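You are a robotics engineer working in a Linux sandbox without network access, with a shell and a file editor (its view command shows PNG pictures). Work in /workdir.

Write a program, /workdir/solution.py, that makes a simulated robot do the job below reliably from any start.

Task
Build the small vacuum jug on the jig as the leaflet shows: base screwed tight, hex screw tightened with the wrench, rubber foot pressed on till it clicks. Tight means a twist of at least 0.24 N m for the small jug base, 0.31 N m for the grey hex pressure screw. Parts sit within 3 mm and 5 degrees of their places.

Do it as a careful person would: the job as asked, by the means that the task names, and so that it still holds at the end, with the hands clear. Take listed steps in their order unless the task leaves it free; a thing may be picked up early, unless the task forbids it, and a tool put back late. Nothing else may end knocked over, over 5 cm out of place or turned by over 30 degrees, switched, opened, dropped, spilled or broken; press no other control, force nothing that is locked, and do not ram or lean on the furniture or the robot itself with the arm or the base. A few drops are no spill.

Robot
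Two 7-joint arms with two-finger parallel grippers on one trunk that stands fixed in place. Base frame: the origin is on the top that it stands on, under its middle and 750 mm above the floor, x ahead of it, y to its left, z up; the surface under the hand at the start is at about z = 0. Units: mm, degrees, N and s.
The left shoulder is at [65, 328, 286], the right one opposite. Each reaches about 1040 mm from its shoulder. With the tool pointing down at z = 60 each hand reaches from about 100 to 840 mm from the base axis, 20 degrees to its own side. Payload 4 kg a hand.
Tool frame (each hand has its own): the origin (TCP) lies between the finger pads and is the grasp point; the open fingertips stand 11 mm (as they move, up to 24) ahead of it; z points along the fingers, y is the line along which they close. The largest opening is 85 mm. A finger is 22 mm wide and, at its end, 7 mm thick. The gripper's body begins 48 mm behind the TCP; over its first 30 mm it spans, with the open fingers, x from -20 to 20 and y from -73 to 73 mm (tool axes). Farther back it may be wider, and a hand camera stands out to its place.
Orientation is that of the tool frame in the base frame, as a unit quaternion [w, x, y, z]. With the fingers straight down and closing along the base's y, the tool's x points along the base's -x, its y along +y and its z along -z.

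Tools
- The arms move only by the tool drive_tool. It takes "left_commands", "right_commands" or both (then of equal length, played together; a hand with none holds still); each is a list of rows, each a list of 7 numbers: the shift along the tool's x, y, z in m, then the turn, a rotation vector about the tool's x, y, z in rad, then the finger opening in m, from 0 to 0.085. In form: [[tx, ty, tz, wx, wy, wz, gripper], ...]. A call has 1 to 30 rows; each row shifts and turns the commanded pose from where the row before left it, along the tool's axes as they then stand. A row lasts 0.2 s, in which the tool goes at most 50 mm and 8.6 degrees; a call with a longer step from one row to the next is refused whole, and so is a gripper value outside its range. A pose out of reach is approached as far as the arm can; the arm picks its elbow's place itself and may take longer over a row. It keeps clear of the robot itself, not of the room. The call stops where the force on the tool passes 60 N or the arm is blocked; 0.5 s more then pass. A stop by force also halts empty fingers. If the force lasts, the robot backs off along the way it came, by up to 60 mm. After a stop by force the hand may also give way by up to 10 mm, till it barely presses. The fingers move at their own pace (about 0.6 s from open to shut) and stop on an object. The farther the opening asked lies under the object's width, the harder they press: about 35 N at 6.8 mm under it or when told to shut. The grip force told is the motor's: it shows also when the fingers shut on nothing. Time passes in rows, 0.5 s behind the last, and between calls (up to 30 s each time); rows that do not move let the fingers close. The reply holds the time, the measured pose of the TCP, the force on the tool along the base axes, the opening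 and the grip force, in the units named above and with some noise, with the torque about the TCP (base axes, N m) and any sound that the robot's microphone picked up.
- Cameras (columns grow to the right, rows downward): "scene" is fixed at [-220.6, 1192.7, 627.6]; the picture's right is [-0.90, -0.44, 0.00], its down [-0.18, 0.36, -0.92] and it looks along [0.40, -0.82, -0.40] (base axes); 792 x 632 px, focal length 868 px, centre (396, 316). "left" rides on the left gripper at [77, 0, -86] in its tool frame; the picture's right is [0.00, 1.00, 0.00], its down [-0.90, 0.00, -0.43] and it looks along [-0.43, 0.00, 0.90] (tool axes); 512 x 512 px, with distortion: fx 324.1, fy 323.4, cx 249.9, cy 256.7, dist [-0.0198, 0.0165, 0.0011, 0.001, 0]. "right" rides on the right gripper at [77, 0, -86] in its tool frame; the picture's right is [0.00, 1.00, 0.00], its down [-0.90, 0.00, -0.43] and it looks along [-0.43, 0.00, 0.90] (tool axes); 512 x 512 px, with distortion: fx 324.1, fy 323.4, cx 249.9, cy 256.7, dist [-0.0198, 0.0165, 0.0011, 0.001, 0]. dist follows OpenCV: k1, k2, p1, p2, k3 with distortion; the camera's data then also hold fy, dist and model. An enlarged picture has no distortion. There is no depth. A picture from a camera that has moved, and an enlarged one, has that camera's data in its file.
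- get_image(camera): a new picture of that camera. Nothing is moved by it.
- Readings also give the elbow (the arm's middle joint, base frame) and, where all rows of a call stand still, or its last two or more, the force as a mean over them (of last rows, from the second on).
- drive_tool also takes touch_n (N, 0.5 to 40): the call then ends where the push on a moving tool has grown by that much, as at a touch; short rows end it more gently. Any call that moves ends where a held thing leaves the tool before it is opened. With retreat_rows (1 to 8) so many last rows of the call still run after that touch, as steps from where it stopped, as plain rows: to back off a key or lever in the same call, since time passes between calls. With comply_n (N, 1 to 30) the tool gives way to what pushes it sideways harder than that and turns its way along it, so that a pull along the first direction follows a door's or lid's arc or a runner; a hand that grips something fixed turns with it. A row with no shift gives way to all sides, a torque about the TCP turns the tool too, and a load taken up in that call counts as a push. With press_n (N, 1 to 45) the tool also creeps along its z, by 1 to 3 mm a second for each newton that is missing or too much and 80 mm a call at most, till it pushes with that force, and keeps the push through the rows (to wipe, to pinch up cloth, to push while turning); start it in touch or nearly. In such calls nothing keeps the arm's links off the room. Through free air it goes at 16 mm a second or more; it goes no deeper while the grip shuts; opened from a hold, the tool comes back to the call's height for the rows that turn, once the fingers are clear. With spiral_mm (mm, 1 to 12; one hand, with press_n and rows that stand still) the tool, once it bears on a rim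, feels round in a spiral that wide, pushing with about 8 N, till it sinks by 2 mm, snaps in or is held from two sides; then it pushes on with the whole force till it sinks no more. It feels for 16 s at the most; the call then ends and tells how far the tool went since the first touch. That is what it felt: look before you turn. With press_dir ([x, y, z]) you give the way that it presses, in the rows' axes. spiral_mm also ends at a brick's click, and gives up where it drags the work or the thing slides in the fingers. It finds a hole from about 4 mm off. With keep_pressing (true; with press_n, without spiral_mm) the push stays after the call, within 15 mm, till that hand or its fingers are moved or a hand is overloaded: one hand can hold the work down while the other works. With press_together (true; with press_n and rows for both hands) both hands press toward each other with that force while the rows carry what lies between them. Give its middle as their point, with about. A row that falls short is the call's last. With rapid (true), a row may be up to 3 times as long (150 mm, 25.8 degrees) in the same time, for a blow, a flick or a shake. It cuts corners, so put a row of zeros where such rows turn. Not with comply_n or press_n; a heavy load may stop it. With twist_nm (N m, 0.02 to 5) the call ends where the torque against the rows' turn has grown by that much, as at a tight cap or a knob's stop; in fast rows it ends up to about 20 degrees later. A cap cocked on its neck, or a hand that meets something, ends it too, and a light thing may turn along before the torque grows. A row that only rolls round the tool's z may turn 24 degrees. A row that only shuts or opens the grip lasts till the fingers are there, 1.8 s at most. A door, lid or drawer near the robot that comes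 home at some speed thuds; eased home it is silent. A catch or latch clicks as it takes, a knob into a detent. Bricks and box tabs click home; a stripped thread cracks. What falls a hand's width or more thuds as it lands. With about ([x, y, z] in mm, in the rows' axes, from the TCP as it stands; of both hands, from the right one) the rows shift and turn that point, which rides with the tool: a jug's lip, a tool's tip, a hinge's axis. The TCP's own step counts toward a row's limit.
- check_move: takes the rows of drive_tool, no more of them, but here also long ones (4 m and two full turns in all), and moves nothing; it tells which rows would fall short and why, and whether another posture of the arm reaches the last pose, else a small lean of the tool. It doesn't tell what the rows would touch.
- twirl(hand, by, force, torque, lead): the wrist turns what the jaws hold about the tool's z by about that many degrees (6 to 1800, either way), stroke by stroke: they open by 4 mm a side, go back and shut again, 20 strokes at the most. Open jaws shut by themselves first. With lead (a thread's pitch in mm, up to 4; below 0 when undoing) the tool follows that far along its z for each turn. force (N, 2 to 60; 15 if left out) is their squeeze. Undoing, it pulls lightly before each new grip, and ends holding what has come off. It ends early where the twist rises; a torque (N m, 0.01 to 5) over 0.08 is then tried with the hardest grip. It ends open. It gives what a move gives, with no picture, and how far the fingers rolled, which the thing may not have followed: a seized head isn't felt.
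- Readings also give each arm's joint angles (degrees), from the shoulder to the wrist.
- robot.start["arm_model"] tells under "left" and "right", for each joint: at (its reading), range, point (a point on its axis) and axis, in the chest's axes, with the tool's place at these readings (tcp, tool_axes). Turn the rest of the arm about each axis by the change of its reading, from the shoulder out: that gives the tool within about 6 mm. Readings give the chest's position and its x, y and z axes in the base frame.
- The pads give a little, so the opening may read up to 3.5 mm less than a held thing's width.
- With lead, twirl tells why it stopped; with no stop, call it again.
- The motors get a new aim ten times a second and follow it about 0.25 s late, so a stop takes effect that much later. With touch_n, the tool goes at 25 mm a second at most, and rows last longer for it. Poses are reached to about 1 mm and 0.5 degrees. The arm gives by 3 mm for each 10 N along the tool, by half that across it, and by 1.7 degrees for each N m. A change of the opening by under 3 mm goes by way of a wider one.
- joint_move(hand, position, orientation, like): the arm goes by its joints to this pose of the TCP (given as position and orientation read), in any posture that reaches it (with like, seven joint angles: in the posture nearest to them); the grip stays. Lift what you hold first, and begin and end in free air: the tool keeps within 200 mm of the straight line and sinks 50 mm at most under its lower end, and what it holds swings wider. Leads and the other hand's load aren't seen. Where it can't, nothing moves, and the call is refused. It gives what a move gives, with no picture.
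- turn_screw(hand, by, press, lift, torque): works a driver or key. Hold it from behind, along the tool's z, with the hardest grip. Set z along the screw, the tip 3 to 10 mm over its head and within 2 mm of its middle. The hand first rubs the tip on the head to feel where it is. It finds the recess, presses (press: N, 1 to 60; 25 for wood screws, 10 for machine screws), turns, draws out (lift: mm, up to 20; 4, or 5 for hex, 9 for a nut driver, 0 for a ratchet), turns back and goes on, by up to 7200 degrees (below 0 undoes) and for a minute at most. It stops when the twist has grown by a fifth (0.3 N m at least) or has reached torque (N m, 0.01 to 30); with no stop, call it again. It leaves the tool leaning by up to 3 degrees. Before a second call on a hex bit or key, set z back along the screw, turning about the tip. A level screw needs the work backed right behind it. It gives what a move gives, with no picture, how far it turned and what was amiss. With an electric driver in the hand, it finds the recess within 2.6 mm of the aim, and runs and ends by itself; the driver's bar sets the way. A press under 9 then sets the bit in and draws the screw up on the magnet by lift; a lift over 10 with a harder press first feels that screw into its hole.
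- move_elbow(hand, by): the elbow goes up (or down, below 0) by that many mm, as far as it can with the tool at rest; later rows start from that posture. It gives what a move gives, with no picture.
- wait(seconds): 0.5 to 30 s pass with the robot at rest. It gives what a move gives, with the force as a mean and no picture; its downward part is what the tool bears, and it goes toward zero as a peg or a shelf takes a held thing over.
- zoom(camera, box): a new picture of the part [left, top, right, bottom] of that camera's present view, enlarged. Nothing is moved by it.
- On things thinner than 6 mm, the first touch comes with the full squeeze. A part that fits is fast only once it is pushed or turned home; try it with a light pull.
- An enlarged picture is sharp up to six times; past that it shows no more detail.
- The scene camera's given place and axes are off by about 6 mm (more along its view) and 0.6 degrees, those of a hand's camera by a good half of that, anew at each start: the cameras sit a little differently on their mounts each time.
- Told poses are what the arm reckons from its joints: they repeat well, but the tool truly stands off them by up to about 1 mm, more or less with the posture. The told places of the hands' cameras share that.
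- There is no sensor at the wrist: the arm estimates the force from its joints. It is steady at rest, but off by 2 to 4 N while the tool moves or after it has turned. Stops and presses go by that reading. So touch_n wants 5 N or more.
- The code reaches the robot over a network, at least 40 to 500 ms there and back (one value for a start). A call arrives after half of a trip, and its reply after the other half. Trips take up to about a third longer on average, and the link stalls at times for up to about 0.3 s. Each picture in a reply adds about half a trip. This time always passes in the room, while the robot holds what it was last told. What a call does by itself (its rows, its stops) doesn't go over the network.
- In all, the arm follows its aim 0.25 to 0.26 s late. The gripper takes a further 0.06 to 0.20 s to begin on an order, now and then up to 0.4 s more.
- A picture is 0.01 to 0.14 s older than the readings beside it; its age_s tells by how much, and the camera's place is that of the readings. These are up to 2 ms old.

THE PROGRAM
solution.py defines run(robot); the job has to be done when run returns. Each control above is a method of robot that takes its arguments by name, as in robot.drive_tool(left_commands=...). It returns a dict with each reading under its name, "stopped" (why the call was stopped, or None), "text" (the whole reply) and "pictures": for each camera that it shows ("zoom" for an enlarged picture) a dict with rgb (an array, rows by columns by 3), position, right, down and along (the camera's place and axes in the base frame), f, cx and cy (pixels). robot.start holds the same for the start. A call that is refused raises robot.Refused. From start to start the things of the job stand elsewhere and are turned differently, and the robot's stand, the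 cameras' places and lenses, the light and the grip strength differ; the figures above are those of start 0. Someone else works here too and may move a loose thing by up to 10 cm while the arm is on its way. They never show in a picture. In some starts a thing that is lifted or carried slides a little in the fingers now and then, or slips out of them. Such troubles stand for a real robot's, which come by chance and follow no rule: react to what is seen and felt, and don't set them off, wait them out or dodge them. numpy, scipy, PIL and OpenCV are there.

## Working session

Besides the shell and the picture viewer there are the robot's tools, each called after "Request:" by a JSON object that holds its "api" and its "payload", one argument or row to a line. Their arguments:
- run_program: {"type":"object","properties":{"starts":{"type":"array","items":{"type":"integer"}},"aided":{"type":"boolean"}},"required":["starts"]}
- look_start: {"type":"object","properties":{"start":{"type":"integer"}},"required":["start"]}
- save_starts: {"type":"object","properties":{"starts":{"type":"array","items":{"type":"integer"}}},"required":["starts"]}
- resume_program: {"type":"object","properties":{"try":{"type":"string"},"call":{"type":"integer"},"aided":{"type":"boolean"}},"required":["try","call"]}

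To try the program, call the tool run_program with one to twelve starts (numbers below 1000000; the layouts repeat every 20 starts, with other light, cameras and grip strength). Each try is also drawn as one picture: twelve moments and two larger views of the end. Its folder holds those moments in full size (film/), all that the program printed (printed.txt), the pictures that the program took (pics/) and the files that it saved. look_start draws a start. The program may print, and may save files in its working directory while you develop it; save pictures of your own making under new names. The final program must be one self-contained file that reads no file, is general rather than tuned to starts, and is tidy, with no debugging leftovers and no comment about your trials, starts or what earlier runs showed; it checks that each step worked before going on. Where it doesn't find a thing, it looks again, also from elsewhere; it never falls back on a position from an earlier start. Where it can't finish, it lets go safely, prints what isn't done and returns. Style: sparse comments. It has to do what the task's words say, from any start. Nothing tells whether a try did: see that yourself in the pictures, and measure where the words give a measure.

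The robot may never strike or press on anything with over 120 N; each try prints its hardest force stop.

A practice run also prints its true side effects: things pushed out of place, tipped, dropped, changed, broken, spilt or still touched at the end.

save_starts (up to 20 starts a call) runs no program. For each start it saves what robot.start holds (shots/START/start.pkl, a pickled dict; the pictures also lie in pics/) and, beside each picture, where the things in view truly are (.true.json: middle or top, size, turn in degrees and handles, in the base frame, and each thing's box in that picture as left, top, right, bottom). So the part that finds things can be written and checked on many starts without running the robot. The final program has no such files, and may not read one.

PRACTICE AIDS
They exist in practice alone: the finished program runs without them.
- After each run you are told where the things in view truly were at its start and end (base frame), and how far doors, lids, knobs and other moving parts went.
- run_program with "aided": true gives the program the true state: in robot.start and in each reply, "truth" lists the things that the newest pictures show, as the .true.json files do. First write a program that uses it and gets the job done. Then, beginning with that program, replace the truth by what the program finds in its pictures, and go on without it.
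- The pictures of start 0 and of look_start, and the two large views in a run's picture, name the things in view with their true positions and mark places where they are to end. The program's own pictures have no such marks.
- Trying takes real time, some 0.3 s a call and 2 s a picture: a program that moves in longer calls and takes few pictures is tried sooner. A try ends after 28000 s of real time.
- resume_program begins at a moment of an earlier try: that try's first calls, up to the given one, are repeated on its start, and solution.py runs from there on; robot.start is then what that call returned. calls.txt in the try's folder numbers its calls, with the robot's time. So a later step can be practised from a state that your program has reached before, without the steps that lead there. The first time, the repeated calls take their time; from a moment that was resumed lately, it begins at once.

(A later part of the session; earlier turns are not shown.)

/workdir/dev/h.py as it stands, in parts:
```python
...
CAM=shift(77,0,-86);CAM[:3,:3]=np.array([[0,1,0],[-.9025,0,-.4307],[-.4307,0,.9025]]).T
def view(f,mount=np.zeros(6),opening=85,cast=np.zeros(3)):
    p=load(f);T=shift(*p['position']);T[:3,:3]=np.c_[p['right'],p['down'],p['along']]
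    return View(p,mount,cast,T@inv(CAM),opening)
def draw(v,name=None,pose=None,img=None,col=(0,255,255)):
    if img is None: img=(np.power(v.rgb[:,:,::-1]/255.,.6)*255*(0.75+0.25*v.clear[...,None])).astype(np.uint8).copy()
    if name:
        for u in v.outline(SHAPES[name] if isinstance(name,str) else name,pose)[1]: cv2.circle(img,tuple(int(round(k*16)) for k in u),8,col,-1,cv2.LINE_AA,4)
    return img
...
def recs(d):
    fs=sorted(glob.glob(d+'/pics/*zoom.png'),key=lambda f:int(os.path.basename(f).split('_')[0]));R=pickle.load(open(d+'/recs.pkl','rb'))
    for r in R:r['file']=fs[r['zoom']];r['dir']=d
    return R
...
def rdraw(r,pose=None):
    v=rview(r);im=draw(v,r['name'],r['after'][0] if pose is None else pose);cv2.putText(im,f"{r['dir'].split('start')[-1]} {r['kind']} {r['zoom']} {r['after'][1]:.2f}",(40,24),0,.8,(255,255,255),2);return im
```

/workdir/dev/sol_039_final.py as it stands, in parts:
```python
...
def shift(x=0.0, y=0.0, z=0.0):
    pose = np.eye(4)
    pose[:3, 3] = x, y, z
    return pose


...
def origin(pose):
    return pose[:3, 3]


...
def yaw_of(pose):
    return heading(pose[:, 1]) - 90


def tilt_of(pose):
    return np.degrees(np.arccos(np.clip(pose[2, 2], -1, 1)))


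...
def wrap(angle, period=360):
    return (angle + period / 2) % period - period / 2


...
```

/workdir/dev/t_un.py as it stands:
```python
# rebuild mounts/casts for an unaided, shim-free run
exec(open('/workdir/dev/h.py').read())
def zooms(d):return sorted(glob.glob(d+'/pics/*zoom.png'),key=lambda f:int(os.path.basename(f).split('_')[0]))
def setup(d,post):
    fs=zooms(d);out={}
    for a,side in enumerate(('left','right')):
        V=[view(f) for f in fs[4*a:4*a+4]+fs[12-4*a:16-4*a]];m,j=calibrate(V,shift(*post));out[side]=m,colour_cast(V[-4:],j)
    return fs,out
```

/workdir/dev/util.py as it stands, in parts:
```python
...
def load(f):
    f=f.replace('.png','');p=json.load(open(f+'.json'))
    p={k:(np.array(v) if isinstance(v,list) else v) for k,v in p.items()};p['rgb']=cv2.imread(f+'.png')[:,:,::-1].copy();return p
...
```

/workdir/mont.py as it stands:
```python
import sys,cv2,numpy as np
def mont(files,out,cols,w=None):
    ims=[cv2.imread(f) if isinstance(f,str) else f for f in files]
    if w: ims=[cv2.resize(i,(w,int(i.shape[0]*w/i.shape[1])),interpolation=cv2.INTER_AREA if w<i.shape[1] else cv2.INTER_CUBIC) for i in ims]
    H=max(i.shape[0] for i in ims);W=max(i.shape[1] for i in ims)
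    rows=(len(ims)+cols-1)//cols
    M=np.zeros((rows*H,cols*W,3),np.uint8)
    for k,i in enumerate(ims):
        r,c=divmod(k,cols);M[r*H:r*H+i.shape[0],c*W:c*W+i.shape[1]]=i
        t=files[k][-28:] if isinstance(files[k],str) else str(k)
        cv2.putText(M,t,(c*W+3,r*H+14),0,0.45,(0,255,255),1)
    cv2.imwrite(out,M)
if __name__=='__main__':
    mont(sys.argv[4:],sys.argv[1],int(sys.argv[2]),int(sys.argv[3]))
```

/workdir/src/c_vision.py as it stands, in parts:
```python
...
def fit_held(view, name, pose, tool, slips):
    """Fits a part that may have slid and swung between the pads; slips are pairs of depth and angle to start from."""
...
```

```bash
cd /workdir && tail -n 12 runs/041_start314/log.txt | cut -c1-210; grep "inhand ring" runs/041_start312/log.txt | cut -c1-210; cat > /tmp/t2.py <<'EOF'
exec(open('/workdir/dev/t_un.py').read())
r=[r for r in recs('runs/041_start312') if r['name']=='ring' and r['kind']=='hand'][0];g=inv(r['tool'])@r['before'];print(origin(g),tilt_of(g))
ims=[rdraw(r)]
for f in ('115','155'):
    f=f'runs/039_start312/pics/{f}_zoom.png';p=load(f);T=shift(*p['position']);T[:3,:3]=np.c_[p['right'],p['down'],p['along']];T=T@inv(CAM)
    v=view(f,r['mount'],43);out=[]
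    for d in (0,-4,-8,-12,3,7):
        q,s=fit_held(v,'ring',T@g,T,[(d,0)]);out.append((d,round(s,2),origin(inv(T)@q).round(1).tolist(),round(tilt_of(q))))
    print(origin(T),out);q,s=fit_held(v,'ring',T@g,T,[(d,0) for d in (0,-4,-8,-12,3,7)]);ims.append(draw(v,'ring',q))
cv2.imwrite('v/a.png',np.hstack(ims))
EOF
python /tmp/t2.py; sed -n '112,128p' runs/039_start312/calls.txt | tr '\n' ';'; python mont.py v/b.png 6 300 $(ls runs/039_start312/pics/*zoom.png | sed -n 32,37p) $(ls runs/039_start314/pics/*zoom.png | sed -n 17,22p)
```

```text
[71 163s]   plan ring 2.4 left pick [ 20.9 293.4  52.8  -5.9   0.0] place [-48.2 323.1 139.3   3.3   0.0] [275.2  89.0 120.5] y-60.0 t0
[78 179s]  sight ring True 0.41 [335.6 435.6  34.0] y0.0 t0 d [1.5 1.0 0.0 0.0] Trin[335, 436, 37] y-90 t0 z34 z# 22
[81 186s]  took ring op 41.7 [-24  23  -3 132   2  25   4] Trin[335, 435, 62] y-90 t0 z59
[81 186s] picked ring op 41.7 gf 25.0 [-24  23  -3 132   2  25   4]
[82 187s]  SLIDE ring [ 0.5  0.2 -4.1  1.0] tool [335.8 435.8 190.7]
[83 191s]   SLIDE ring [-0.3 -0.4 -3.7 -1.0] tool [276.9  89.2 190.0]
[85 192s] inhand ring [275.3  89.0 157.1] y-59.7 t0 [4, 49, 49, 49, 5, 4] used [-0.5  0.1  7.2 -0.0 -0.0] Trin[275, 90, 168] y-150 t1 z164 z# 23
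[89 200s] lowered ring True [ 0.6 -0.8 -0.2] Trin[275, 89, 124] y-150 t0 z121
[90 201s] ! ['heard: thud'] [275.5, 88.6, 133.0] F [0.8, 0.2, -0.2] Mz -0.04 op 56.8 
[92 204s]   MOVED shell [  0.0   2.0 -52.0] Tshe[275, 103, 64] y-91 t3 z8 tool [276.0  88.7 183.2]
[92 204s]   MOVED ring [  0.0   0.0 -51.0] Trin[275, 90, 27] y-148 t3 z23 tool [276.0  88.7 183.2]
[93 204s] freed
[92 232s] inhand ring [324.8 -59.6 156.7] y-39.8 t0 [34, 36, 24, 13, 36, 29] used [ 0.6 -0.0 -0.0 -1.3 -0.0] Trin[325, -60, 161] y-130 t4 z156 z# 23
[-0.28  0.   19.2 ] 179.77089793155494
[323.53 -59.65 175.44] [(0, 0.09, [1.8, -0.7, 19.2], 1), (-4, 0.41, [-1.8, 0.1, 9.6], 1), (-8, 0.44, [-0.4, 0.1, 8.1], 1), (-12, 0.43, [-0.5, 0.1, 8.1], 1), (3, 0.08, [0.5, 0.3, 21.1], 0), (7, 0.07, [-0.3, 0.4, 22.2], 1)]
[324.67 -60.65 164.25] [(0, 0.07, [1.8, 1.6, 19.2], 1), (-4, 0.44, [-1.8, 0.1, 9.6], 2), (-8, 0.45, [-0.4, 0.1, 8.0], 0), (-12, 0.44, [-0.3, 0.1, 7.9], 0), (3, 0.07, [2.9, 1.1, 17.9], 1), (7, 0.05, [1.6, -1.0, 27.5], 4)]
112 253.3 s drive_tool;113 255.2 s drive_tool;114 256.4 s drive_tool;115 257.5 s drive_tool;116 259.4 s drive_tool;117 260.6 s drive_tool;118 261.6 s drive_tool;119 263.5 s drive_tool;120 264.7 s drive_tool;121 265.6 s drive_tool;122 267.5 s drive_tool;123 268.7 s drive_tool;124 270.1 s drive_tool;125 271.1 s drive_tool;126 272.9 s drive_tool;127 273.2 s zoom;128 274.5 s drive_tool;
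```

View /workdir/v/a.png

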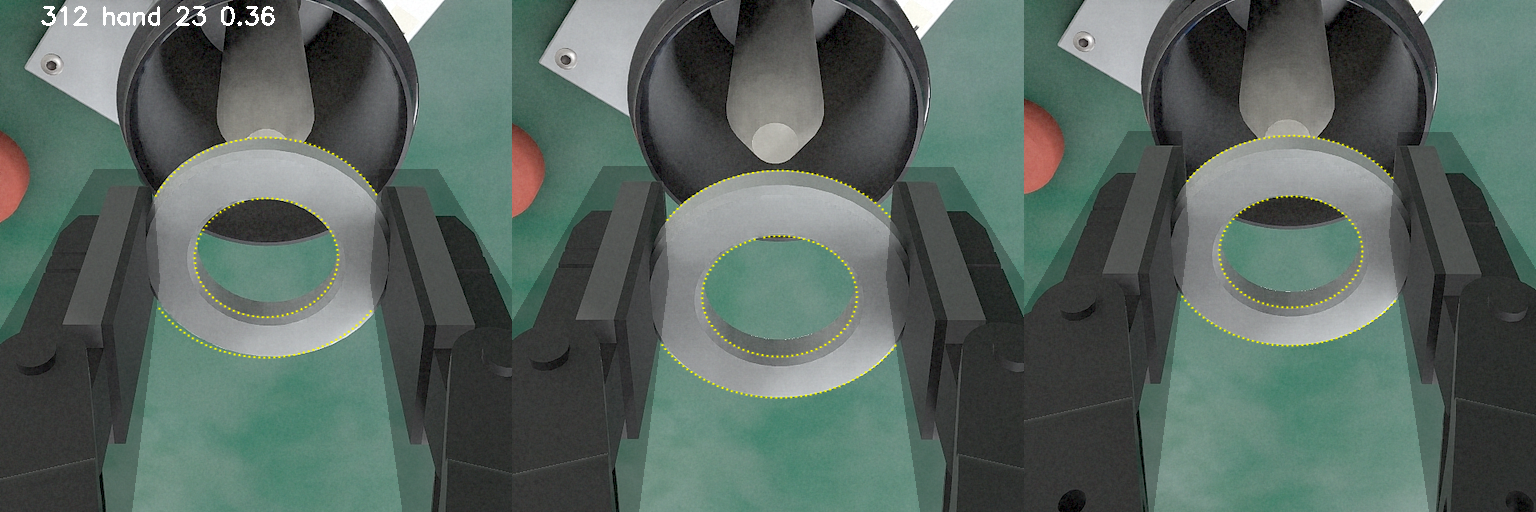

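View /workdir/v/b.png

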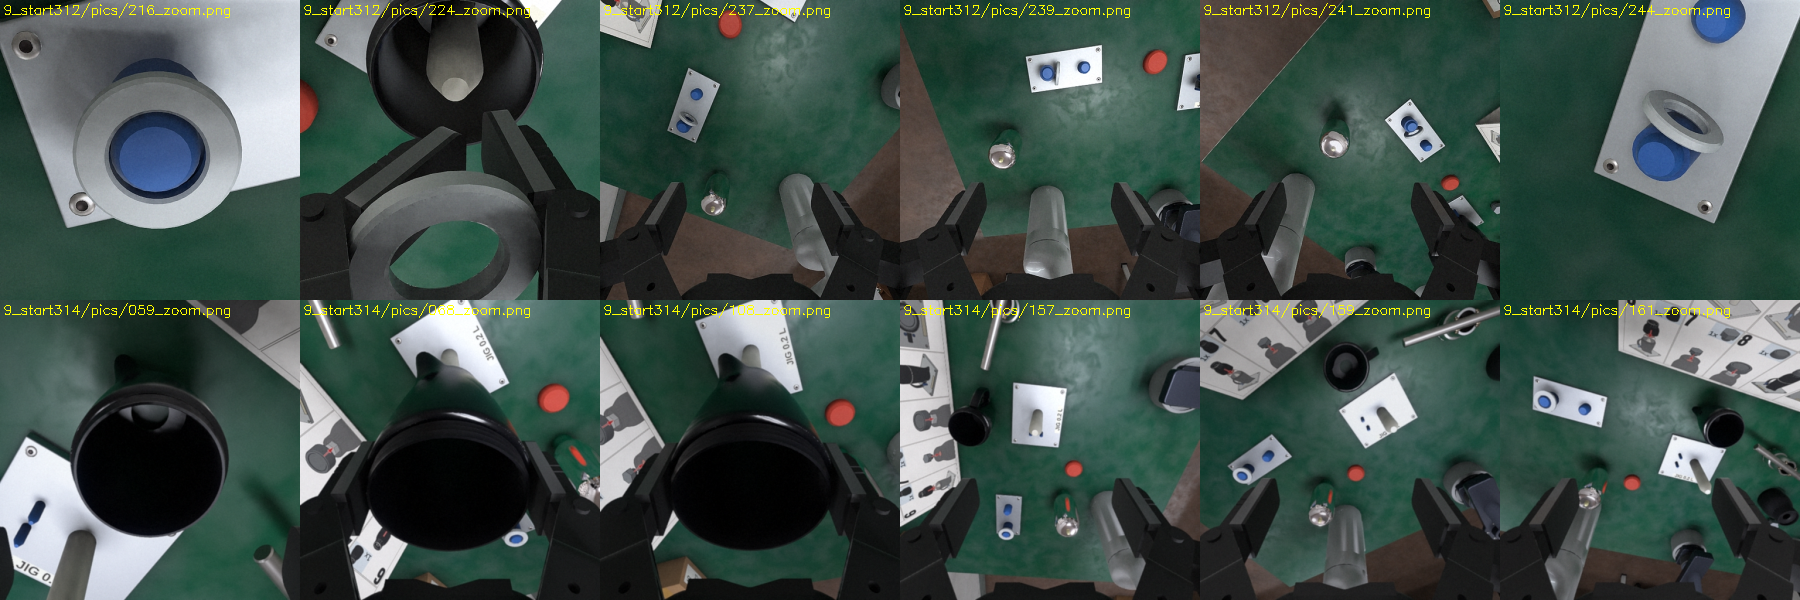

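```bash
cd /workdir && cat > /tmp/t3.py <<'EOF'
exec(open('/workdir/dev/h.py').read())
E=defaultdict(list);ims=[]
for d in sorted(glob.glob('runs/0[234]*')):
    if not os.path.exists(d+'/recs.pkl') or '035' in d or d<'runs/026':continue
    R=recs(d);seen=set()
    for r in R:
        if r['name']=='shell' and r['true'] and r['true']['tilt']<6 and (r['kind']=='hand' or r['before'][2,3]<5) and r['kind'] not in seen and r['after'][1]>.17:
            seen.add(r['kind']);b,a=[wrap(yaw_of(p)-r['true']['yaw']-90) for p in (r['before'],r['after'][0])]
            if abs(b)<30:E[r['kind']].append((round(b),round(a),d[5:].replace('_start','/')))
        if r['name']=='ring' and r['kind']=='hand' and d>'runs/038' and len(ims)<12:
            fs=sorted(glob.glob(d+'/pics/*zoom.png'),key=lambda f:int(os.path.basename(f).split('_')[0]));ims.append(cv2.resize(cv2.imread(fs[r['zoom']+1]),(256,256)))
for k,v in E.items():
    A=np.array([x[:2] for x in v]);print(k,len(v),'sd',A.std(0),'mean',A.mean(0),[x for x in v if max(abs(x[0]),abs(x[1]))>2])
cv2.imwrite('v/a.png',np.vstack([np.hstack(ims[:6]),np.hstack(ims[6:])]))
EOF
python /tmp/t3.py
```

```text
sight 56 sd [0.91 1.17] mean [-0.23  0.05] [(0, 8, '026/40')]
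hand 53 sd [1.7  2.16] mean [-0.08  0.04] [(8, 9, '026/40'), (-1, 7, '027/44'), (0, -3, '028/38'), (0, -3, '032/38'), (-4, -7, '032/69'), (-3, 1, '033/214'), (5, 0, '033/216'), (-4, -1, '038/249')]
```

View /workdir/v/a.png

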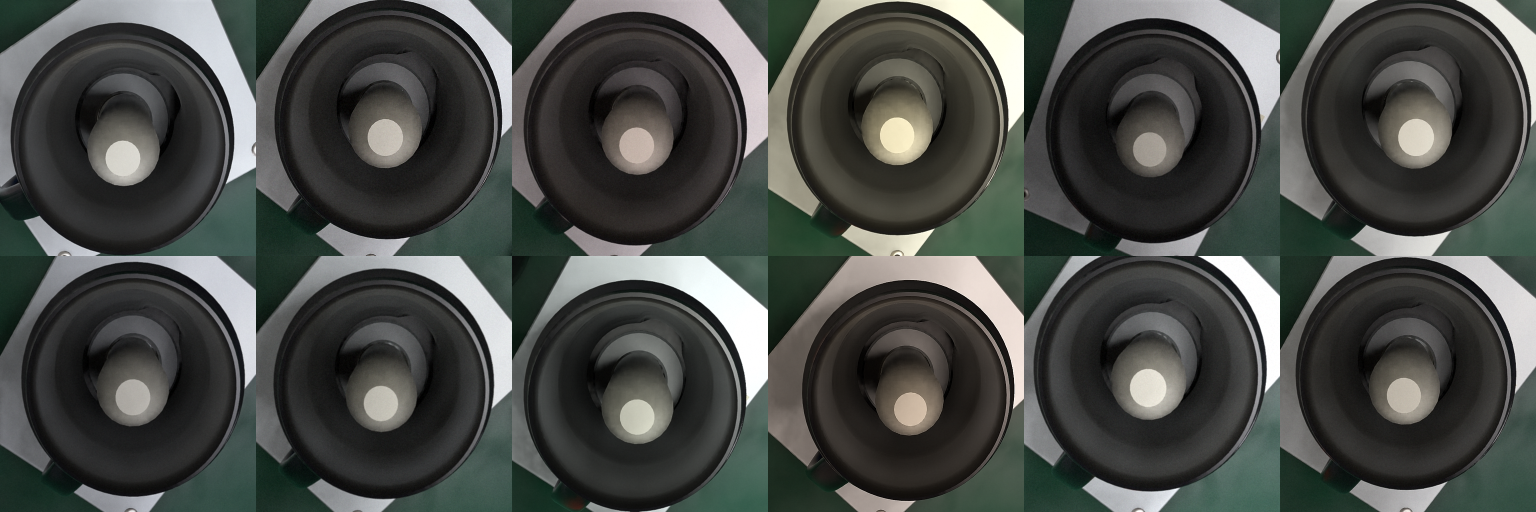

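```bash
cd /workdir && ls && wc -l src/*.py && cat mk.sh && cat dev/ed.py && cat dev/shim.py && cat dev/lg.sh
```

```text
dev
last.sh
mk.sh
mont.py
pics
runs
shots
solution.py
src
src_v1
src_v2
src_v3
src_v4
start0
v
  102 src/a_geo.py
  106 src/b_shapes.py
  287 src/c_vision.py
  245 src/d_arm.py
  611 src/e_job.py
 1351 total
#!/bin/bash
cd /workdir; cat src/*.py > solution.py; [ "$1" = final ] || cat dev/shim.py >> solution.py; python3 -m pyflakes solution.py 2>/dev/null | grep -v redefinition; python3 -c "import solution"; wc -l solution.py
def sub(f,a,b):
    f={'G':'src/a_geo.py','S':'src/b_shapes.py','V':'src/c_vision.py','A':'src/d_arm.py','J':'src/e_job.py','H':'dev/shim.py'}.get(f,f)
    s=open('/workdir/'+f).read(); assert s.count(a)==1,(f,s.count(a),a); open('/workdir/'+f,'w').write(s.replace(a,b))
def func(f,name,new):
    """replace a def (function or method) by name"""
    import re
    f='/workdir/'+{'G':'src/a_geo.py','S':'src/b_shapes.py','V':'src/c_vision.py','A':'src/d_arm.py','J':'src/e_job.py'}[f]
    L=open(f).read().split('\n');i,=[k for k,l in enumerate(L) if re.match(r'\s*def '+name+r'\(',l)]
    ind=len(L[i])-len(L[i].lstrip());j=i+1
    while j<len(L) and (not L[j].strip() or len(L[j])-len(L[j].lstrip())>ind):j+=1
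    while not L[j-1].strip():j-=1
    if not new.strip():
        while not L[j].strip():j+=1
        L[i:j]=[]
    else: L[i:j]=new.strip('\n').split('\n')
    open(f,'w').write('\n'.join(L))
G,S,V,A,J,H='GSVAJH'


# ---- dev shim
import pickle as _pk, json as _js, traceback as _tb, time as _tm
np.set_printoptions(suppress=True,precision=1,linewidth=200,floatmode='fixed')
_N={'small jug shell':'shell','small seal ring':'ring','small glass liner':'liner','red rubber cushion':'cushion','small jug base':'base','grey hex pressure screw':'screw','grey rubber foot':'foot','bench socket wrench':'wrench'}
class _G: ops=[];elbow=999;tw=[];strokes=[];pecks={};rel={};pos={};T={};T0={};log=[];zooms=0;recs=[];calls=0;t=0;depth=0;job=None;last=None;notes=[]
def _log(*a): _G.log.append(f"[{_G.calls} {_G.t:.0f}s] "+' '*_G.depth+' '.join(str(x) for x in a))
def _true(n):
    t=_G.T.get(n)
    return f"T{n[:3]}{[int(c) for c in t['centre']]} y{t['yaw']:.0f} t{t['tilt']} z{t['foot_top_z'][0]:.0f}" if t else ''
def _p(T): return f"{origin(T)} y{heading(T[:,2]) if sideways(T) else yaw_of(T):.1f} t{tilt_of(T):.0f}"
class _Robot:
    def __init__(s,r): s.r=r;s.start=r.start;s.Refused=r.Refused;s.see(r.start)
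    def see(s,rep):
        if 'truth' in rep:
            for t in (rep['truth']['things'] if isinstance(rep['truth'],dict) else rep['truth']):
                _G.T[_N.get(t['name'],t['name'])]=t;_G.T0.setdefault(t['name'],t)
        _G.t=rep.get('time',_G.t)
        j=_G.job
        if 'truth' in rep and j:
            for t in (rep['truth']['things'] if isinstance(rep['truth'],dict) else rep['truth']):
                n=_N.get(t['name'],t['name']);c=np.array(t['centre'],float)
                if n==j.held:
                    if j.arm.side+'_position' in rep:
                        T=shift(*rep[j.arm.side+'_position']);T[:3,:3]=Rotation.from_quat(np.roll(rep[j.arm.side+'_orientation'],-1)).as_matrix()
                        rel=np.r_[placed(inv(T),c),t['tilt']]
                        if n in _G.rel and norm((rel-_G.rel[n])[:3])>2.4:_log('SLIDE',n,rel-_G.rel[n],'tool',origin(T));_G.notes.append(f'slide {n} {(rel-_G.rel[n]).round().astype(int)}');_G.rel[n]=rel
                        _G.rel.setdefault(n,rel)
                    _G.pos.pop(n,None)
                else:
                    _G.rel.pop(n,None)
                    if n in _G.pos and norm(c-_G.pos[n])>4 and c[2]<75 and not j.arm.load_width:_log('MOVED',n,c-_G.pos[n],_true(n),'tool',origin(j.arm.tool));_G.notes.append(f'moved {n} {norm(c-_G.pos[n]):.0f}')
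                    _G.pos[n]=c
    def __getattr__(s,n):
        def f(**k):
            _G.calls+=1
            if _tm.process_time()-_G.t0>700: raise RuntimeError('cpu')
            rep=getattr(s.r,n)(**k);s.see(rep);_G.zooms+=n=='zoom'
            known=('position','orientation','wrist_force','moment','opening','grip_force','joint angles','elbow','chest','time:','joints allow','mean force','stops so far')
            if n=='wait':_G.tw.append(rep[_G.job.arm.side+'_moment'][2])
            if n!='zoom':
                _G.last=rep;_G.ops.append(rep.get(_G.job.arm.side+'_opening'))
                for h in ('left','right'):
                    if h+'_elbow' in rep and rep[h+'_elbow'][2]<_G.elbow:
                        _G.elbow=rep[h+'_elbow'][2]
                        if _G.elbow<300:_log('ELBOW',h,rep[h+'_elbow'],rep[h+'_position'],rep[h+'_joint angles'])
                ex=[l.split('; the commanded')[0][:200].replace('the force on the tool changed by as much as was asked','touch').replace('the torque grew by the amount asked','twist').replace('stopped in row ','r').replace(' (left hand)','').replace(' (right hand)','') for l in rep['text'].split('\n') if not any(q in l.split(':')[0]+':' for q in known)]
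                if ex and _G.job:
                    h=_G.job.arm.side;_log('!',ex,rep[h+'_position'],'F',rep[h+'_wrist_force'],'Mz',rep[h+'_moment'][2],'op',rep[h+'_opening'],_true(_G.job.held))
            return rep
        return f
def _wrap(cls,name,after=None):
    f=getattr(cls,name)
    def g(s,*a,**k):
        _G.depth+=1
        try: r=f(s,*a,**k)
        except Trouble as e: _G.depth-=1;_log('EXC',name,a[:1] if a and isinstance(a[0],str) else '',repr(e),_G.ops[-2:] if name=='close_on' else '');raise
        _G.depth-=1
        if after: after(s,r,*a,**k)
        return r
    setattr(cls,name,g)
def _rec(kind,s,n,before,after): _G.recs.append(dict(kind=kind,name=n,zoom=_G.zooms-1,mount=s.arm.mount,opening=s.arm.opening,side=s.arm.side,tool=s.arm.tool,before=before,after=after,true=_G.T.get(n)))
_em=edge_match
def edge_match(*a):
    r=_em(*a);_G.fit=r;return r
_sight=Job.sight
def _s(s,n,*a,**k):
    b=s.things[n].copy();r=_sight(s,n,*a,**k);_rec('sight',s,n,b,_G.fit);_log('sight',n,r,f'{_G.fit[1]:.2f}',_p(_G.fit[0]),'d',step_between(b,_G.fit[0])[[0,1,2,5]],_true(n),'z#',_G.zooms-1);return r
Job.sight=_s
_cg=Job.check_grip
def _c(s,*a,**k):
    n=s.held;b=s.arm.tool@s.grip;_G.fits=[]
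    try: r=_cg(s,*a,**k)
    except Trouble: _rec('hand',s,n,b,(b,0));_log('inhand FAIL',n,[int(100*q[1]) for q in _G.fits],_true(n),'z#',_G.zooms-1);raise
    _rec('hand',s,n,b,(s.arm.tool@s.grip,max(q[1] for q in _G.fits)));R=turn(z=-yaw_of(s.arm.tool))[:3,:3]
    f=lambda p:np.r_[R@step_between(b,p)[:3],(R@step_between(b,p)[3:])[1:]]
    _log('inhand',n,_p(b),[int(100*q[1]) for q in _G.fits],'used',f(s.arm.tool@s.grip),_true(n),'z#',_G.zooms-1);return r
_ft=fit;_G.fits=[]
def fit(*a):
    r=_ft(*a);_G.fits.append(r);return r
Job.check_grip=_c
_wrap(Job,'measure_jig',lambda s,r,a,*b:_log('jig',a.side,_p(a.jig),a.mount.round(2).tolist()))
_lk=Arm.look
def _l(s,*a):
    v=_lk(s,*a);v.rec=dict(zoom=_G.zooms-1,mount=s.mount,tool=s.tool,opening=s.opening,side=s.side);return v
Arm.look=_l
_sp=Job.sightings;_G.spots=[]
def _spot(s,n,views,near,radius,strictness,fallen=True):
    _G.cand=[];th={q:p.copy() for q,p in s.things.items()};r=_sp(s,n,views,near,radius,strictness,fallen)
    _G.spots.append(dict(name=n,views=[v.rec for v in views],a=(near,radius) if strictness<1 else (),k=dict(strictness=strictness,fallen=fallen),things=th,clutter=s.clutter,doubts=list(s.doubts[n]),true=_G.T.get(n),found=r[0] if r else None))
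    _log('spot',n,radius,_p(r[0]) if r else None,[f'{100*c[0]:.0f}t{tilt_of(c[1]):.0f}' for c in _G.cand[:4]],_true(n),'#',len(_G.spots)-1);return r
Job.sightings=_spot
_wrap(Job,'plan',lambda s,r,n,p,*a:p is s.things[n] and (_log('plan',n,f'{r.cost:.1f}',r.arm.side,'pick',r.arm.polar(s.things[n]@inv(r.grip)),'place',r.arm.polar(r.target@inv(r.grip)),_p(r.target)) if r.arm else _log('plan',n,None)))
_wrap(Job,'route',lambda s,r,n,*a:r[1] or _G.notes.append(f'via {n} {tilt_of(s.things[n]):.0f}>{tilt_of(r[0].target):.0f}'))
_wrap(Job,'set_down',lambda s,r,p:_log('set',_p(p),[_true(n) for n in s.things if s.things[n] is p]))
_wrap(Job,'take',lambda s,r,n,*a:_log('took',n,'op',s.arm.opening,np.array(s.arm.joints).round().astype(int),_true(n)))
_wrap(Job,'place_shell',lambda s,r:_log('handle',_p(s.things['shell']),_true('shell')) or _G.notes.append(f"h{wrap(yaw_of(s.things['shell'])-yaw_of(s.arm.jig)):.0f}"))
_wrap(Job,'free_hand',lambda s,r:_log('freed'))
_wrap(Job,'pick',lambda s,r,n,*a,**k:_log('picked',n,'op',s.arm.opening,'gf',_G.last[s.arm.side+'_grip_force'],np.array(s.arm.joints).round().astype(int)))
_wrap(Job,'lower',lambda s,r,t,*a,**k:_log('lowered',s.held,r,origin(s.arm.tool@s.grip)-origin(t),_true(s.held)))
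_wrap(Job,'stroke',lambda s,r,n,*a,**k:_G.strokes.append(n[0]+str(int(100*r))) or _log('stroke',n,np.round(r,2).tolist(),_G.tw[-6:],_true(n),_true('screw') if n=='wrench' else ''))
_wrap(Job,'feel_height',lambda s,r,n,*a:_log('top',n,round(r,1),_true(n)))
_wrap(Job,'search',lambda s,r,n,*a:_G.notes.append('search '+n))
for _n in ('reach','close_on','drive'): _wrap(Arm,_n)
_cd=candidates
def candidates(*a):
    c=list(_cd(*a));_G.cand=sorted(_G.cand+c,key=lambda p:-p[0]);return c
_ji=Job.__init__
def _init(s,r): _ji(s,r);_G.job=s
Job.__init__=_init
_run=run
def run(robot):
    t0=_G.t0=_tm.process_time()
    try: _run(_Robot(robot))
    except Exception: _log(_tb.format_exc());print(_tb.format_exc()[-400:])
    open('log.txt','w').write('\n'.join(_G.log)+'\n');_pk.dump(_G.recs,open('recs.pkl','wb'));_pk.dump(_G.spots,open('spots.pkl','wb'))
    if _G.T0:_js.dump(_G.T0,open('truth.json','w'))
    _js.dump([a.mount.tolist() for a in _G.job.arms],open('mounts.json','w'))
    print('elbow',int(_G.elbow),'cpu',round(_tm.process_time()-t0),_G.notes,*_G.strokes)
#!/bin/bash
# lg.sh RUN FROM_PATTERN N [grep -v pattern]
sed -n "/$2/,\$p" /workdir/runs/$1/log.txt | grep -v "${4:-EXC pick\|EXC set_down\|EXC reach\|picked\|freed\|None$}" | sed -E "s/ +/ /g; s/F \[[^]]*\] Mz [-0-9.]+ //; s/hand out of reach, approached as far as the arm can: row [0-9]+ //; s/\(1 is at the shoulder\)//; s/([0-9])\.[0-9]([] ,])/\1\2/g" | cut -c1-200 | head -$3
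```

```bash
cd /workdir && cat src/a_geo.py src/b_shapes.py
```

```text
"""Builds the small vacuum jug on its jig. Lengths in mm, angles in degrees, poses as 4 x 4 matrices."""
from collections import defaultdict
from contextlib import suppress
from dataclasses import dataclass
from functools import cache, partial
from itertools import product

import cv2
import numpy as np
from numpy.linalg import inv, norm
from scipy.ndimage import maximum_filter1d, uniform_filter1d
from scipy.optimize import least_squares
from scipy.spatial.transform import Rotation


# Geometry

def shift(x=0.0, y=0.0, z=0.0):
    pose = np.eye(4)
    pose[:3, 3] = x, y, z
    return pose


def turn(x=0.0, y=0.0, z=0.0):
    pose = np.eye(4)
    pose[:3, :3] = cv2.Rodrigues(np.radians([x, y, z]))[0]
    return pose


def origin(pose):
    return pose[:3, 3]


def heading(vector):
    return np.degrees(np.arctan2(vector[1], vector[0]))


def yaw_of(pose):
    return heading(pose[:, 1]) - 90


def tilt_of(pose):
    return np.degrees(np.arccos(np.clip(pose[2, 2], -1, 1)))


def upright(pose):
    return tilt_of(pose) < 8


def sideways(pose):
    return 8 <= tilt_of(pose) < 170


def wrap(angle, period=360):
    return (angle + period / 2) % period - period / 2


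def placed(pose, points):
    return np.asarray(points, float) @ pose[:3, :3].T + origin(pose)


def nudged(pose, step):
    """Shifts a pose and turns it about its own origin, both in base axes."""
    return shift(*(origin(pose) + step[:3])) @ turn(*step[3:6]) @ shift(*-origin(pose)) @ pose


def step_between(first, second):
    spin = Rotation.from_matrix(second[:3, :3] @ first[:3, :3].T).as_rotvec(degrees=True)
    return np.r_[origin(second) - origin(first), spin]


def alike(first, second):
    return norm(origin(first) - origin(second)) < 25 and abs(tilt_of(first) - tilt_of(second)) < 20


def ramp(value, zero, one):
    return np.clip((value - zero) / (one - zero), 0, 1)


def hoop(radius, z, count=48):
    angle = np.linspace(0, 2 * np.pi, count, endpoint=False)
    return np.c_[radius * np.cos(angle), radius * np.sin(angle), np.full(count, z)]


def disc(radius, z):
    return np.vstack([hoop(radius, z, 12), hoop(radius / 2, z, 6)])


def lathe(*profile, count=48):
    return np.vstack([hoop(radius, z, count) for radius, z in profile])


def depth_within(solid, points):
    """How far each point lies within the solid's footprint; below 0 outside it."""
    hull = cv2.convexHull(solid[:, :2].astype(np.float32))
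    return np.array([cv2.pointPolygonTest(hull, (x, y), True) for x, y, _ in points])


def lattice(*axes):
    return np.stack(np.meshgrid(*axes, indexing="ij"), -1).reshape(-1, len(axes)).astype(float)


# What things look like

@dataclass
class Shape:
    """A thing standing on its origin: convex solids, rims seen from above, and spots with their colours."""
    solids: list
    rims: list
    spots: list
    least: float = 0.0  # score that a sighting needs
    period: int = 0
    under: tuple = ()  # rims seen from below
    marks: tuple = ()  # spots that tell which way it is turned


HANDLE = np.array([[x, y, z] for x in (-6.5, 6.5) for y, z in
                   ((28, 8), (50, 12), (59, 20), (61, 32), (61, 48), (54.5, 65), (36, 85))])
HANDLE_SPOTS = ("dark", np.array([[0, 46, 70], [0, 56, 50], [0, 59, 30], [0, 52, 10]]))
BESIDE_HANDLE = ("-dark", np.array([[x, y, z] for x in (-15, 15) for y, z in ((52, 62), (57, 50), (58, 35), (55, 20))]))
SPOUT = np.array([[side * x, y, z] for side in (-1, 1) for x, y, z in ((9, -26, 0), (5, -36, 0), (2, -38.5, 0), (3, -28, 22))])
BAR = placed(shift(z=65) @ turn(y=90), lathe(*[(7, z) for z in range(-100, 101, 10)], count=24))
PINS = np.array([[-11.8, 42.3, 0], [11.8, 42.3, 0]])
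PLATE_X, PLATE_Y = (-54.5, 54.5), (-59.4, 74.4)

SHAPES = {
    "jig": Shape(
        [lattice(PLATE_X, PLATE_Y, [9.5])],
        [hoop(5, 124)],
        [("pale", lattice((-46, -20, 20, 46), (-51, -15, 20, 66), [10])),
         ("-pale", np.vstack([lattice((-64, 64), (-45, 7, 60), [10]), lattice((-40, 0, 40), (-69, 84), [10])])),
         ("pin", PINS + [0, 0, 24])], 0.05, 360),
    "shell": Shape(
        [lathe((23.2, 0), (28.2, 22), (35.7, 87), (36, 95), (31.5, 106.5)), HANDLE, SPOUT],
        [hoop(31, 106.5)],
        [("dark", np.vstack([hoop(27, 106, 12), disc(22, 30)])), ("black", disc(26, 106)),
         ("-dark", hoop(55, 70, 16)), HANDLE_SPOTS],
        0.05, 360, marks=(HANDLE_SPOTS, BESIDE_HANDLE)),
    "ring": Shape(
        [lathe((20.4, 0), (21.5, 1), (21.5, 4.8), (20.4, 6))],
        [hoop(12.25, 4.8)],
        [("pale", hoop(17, 6, 12)), ("-pale", disc(6, 6))], 0.1),
    "liner": Shape(
        [lathe((17.5, 14), (26, 32), (28.5, 45), (28.5, 105), (25.5, 116), (21, 121), (11, 125)),
         lathe((16.5, 0), (16.5, 14))],
        [hoop(2, 131.5)],
        [("pale", disc(18, 119)), ("-plain", disc(12, 121)), ("-pale", hoop(40, 105, 16))], 0.06),
    "cushion": Shape(
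        [lathe((21.5, -0.5), (21.5, 9.5), (17, 14.5))],
        [hoop(17, 14.5)],
        [("red", disc(15, 14)), ("bench", hoop(32, 7, 16))], 0.08, under=(hoop(5, 0),)),
    "base": Shape(
        [lathe((34, 0), (35.7, 4), (35.7, 16), (34.7, 34), (30, 46), (26, 52)),
         lathe((25.5, 52), (25.5, 72), (24.7, 75.7))],
        [hoop(22.7, 75.7), hoop(9.5, 69)],
        [("charcoal", np.vstack([hoop(19, 75, 10), hoop(30, 15, 10)])), ("-dark", hoop(48, 30, 16))], 0.08,
        under=(hoop(35.3, 0), hoop(34, 0))),
    "screw": Shape(
        [lathe((15.4, 11), (15.4, 22), count=6), lathe((8, 0), (9, 2), (9, 11))],
        [hoop(15.4, 22, 6)],
        [("pale", disc(9, 22)), ("bench", hoop(25, 15, 16))], 0.15, 60, under=(hoop(8, 0),)),
    "wrench": Shape(
        [BAR, lathe((20.3, 0), (21.3, 1), (21.3, 30)), lathe((18.3, 30), (18.3, 61))],
        [hoop(14.6, 61.7)],
        [("pale", lattice(np.linspace(-92, 92, 14), [0], [66])),
         ("-pale", np.vstack([lattice((-80, -45, 45, 80), (-18, 18), [65]), lattice((-112, 112), (-3, 3), [65])]))],
        0.09, 180, under=(hoop(20, 0), hoop(16, 0, 6))),
    "foot": Shape(
        [lathe((28.5, 0.3), (29, 6), (29, 19), (27.2, 21.8))],
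        [hoop(27.2, 21.8)],
        [("pale", disc(23, 22)), ("plain", disc(14, 22)), ("bench", hoop(40, 11, 16))], 0.14,
        under=(hoop(26, 0), hoop(23, 15))),
}

# How a fallen part may lie, as its tilt and its spin about its own axis; on its side comes first.
FALLS = {"shell": [(83, -22), (83, 202)], "liner": [(90, 0)], "cushion": [(90, 0), (180, 0)],
         "base": [(102, 0), (180, 0)], "screw": [(90, 90), (61, 90), (180, 90)],
         "wrench": [(95, 90), (150, 90)], "foot": [(90, 0), (180, 0)]}


def toppled(name, tilt, spin):
    """The stance of a thing that has fallen over, with spots within and around its footprint."""
    shape = SHAPES[name]
    rest = turn(y=tilt) @ turn(z=spin) @ shift(z=-shape.solids[0][:, 2].mean())
    rest[2, 3] -= placed(rest, np.vstack(shape.solids))[:, 2].min()
    solids = [placed(rest, solid) for solid in shape.solids]
    cells = np.random.default_rng(0).permutation(lattice(range(-120, 121, 3), range(-120, 121, 3), [0]))
    depths = np.array([depth_within(solid, cells) for solid in solids])
    cells[:, 2] = np.array([solid[:, 2].mean() for solid in solids])[depths.argmax(0)]
    inner = placed(inv(rest), cells[depths[0] > 0.35 * depths[0].max()][:32])
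    outer = placed(inv(rest), cells[abs(depths.max(0) + 9) < 6][:48])
    around = [("bench", outer)]
    if name == "wrench":
        around = [("bench", outer[side * outer[:, 2] > side * 62]) for side in (-1, 1)] + [("-bench", disc(8, 7))]
    colour = "dark" if name == "base" else shape.spots[0][0]
    return rest, [(colour, inner), *around], 360 if sideways(rest) else shape.period


@cache
def stances(name):
    """The ways a thing may rest, each as its pose at the base origin, its spots and its period of turning."""
    shape = SHAPES[name]
    found = [(np.eye(4), shape.spots, shape.period)]
    if name == "ring":
        found.append((shift(z=34), shape.spots + [("blue", disc(6, 8))], 0))
    return found + [toppled(name, tilt, spin) for tilt, spin in FALLS.get(name, [])]
```

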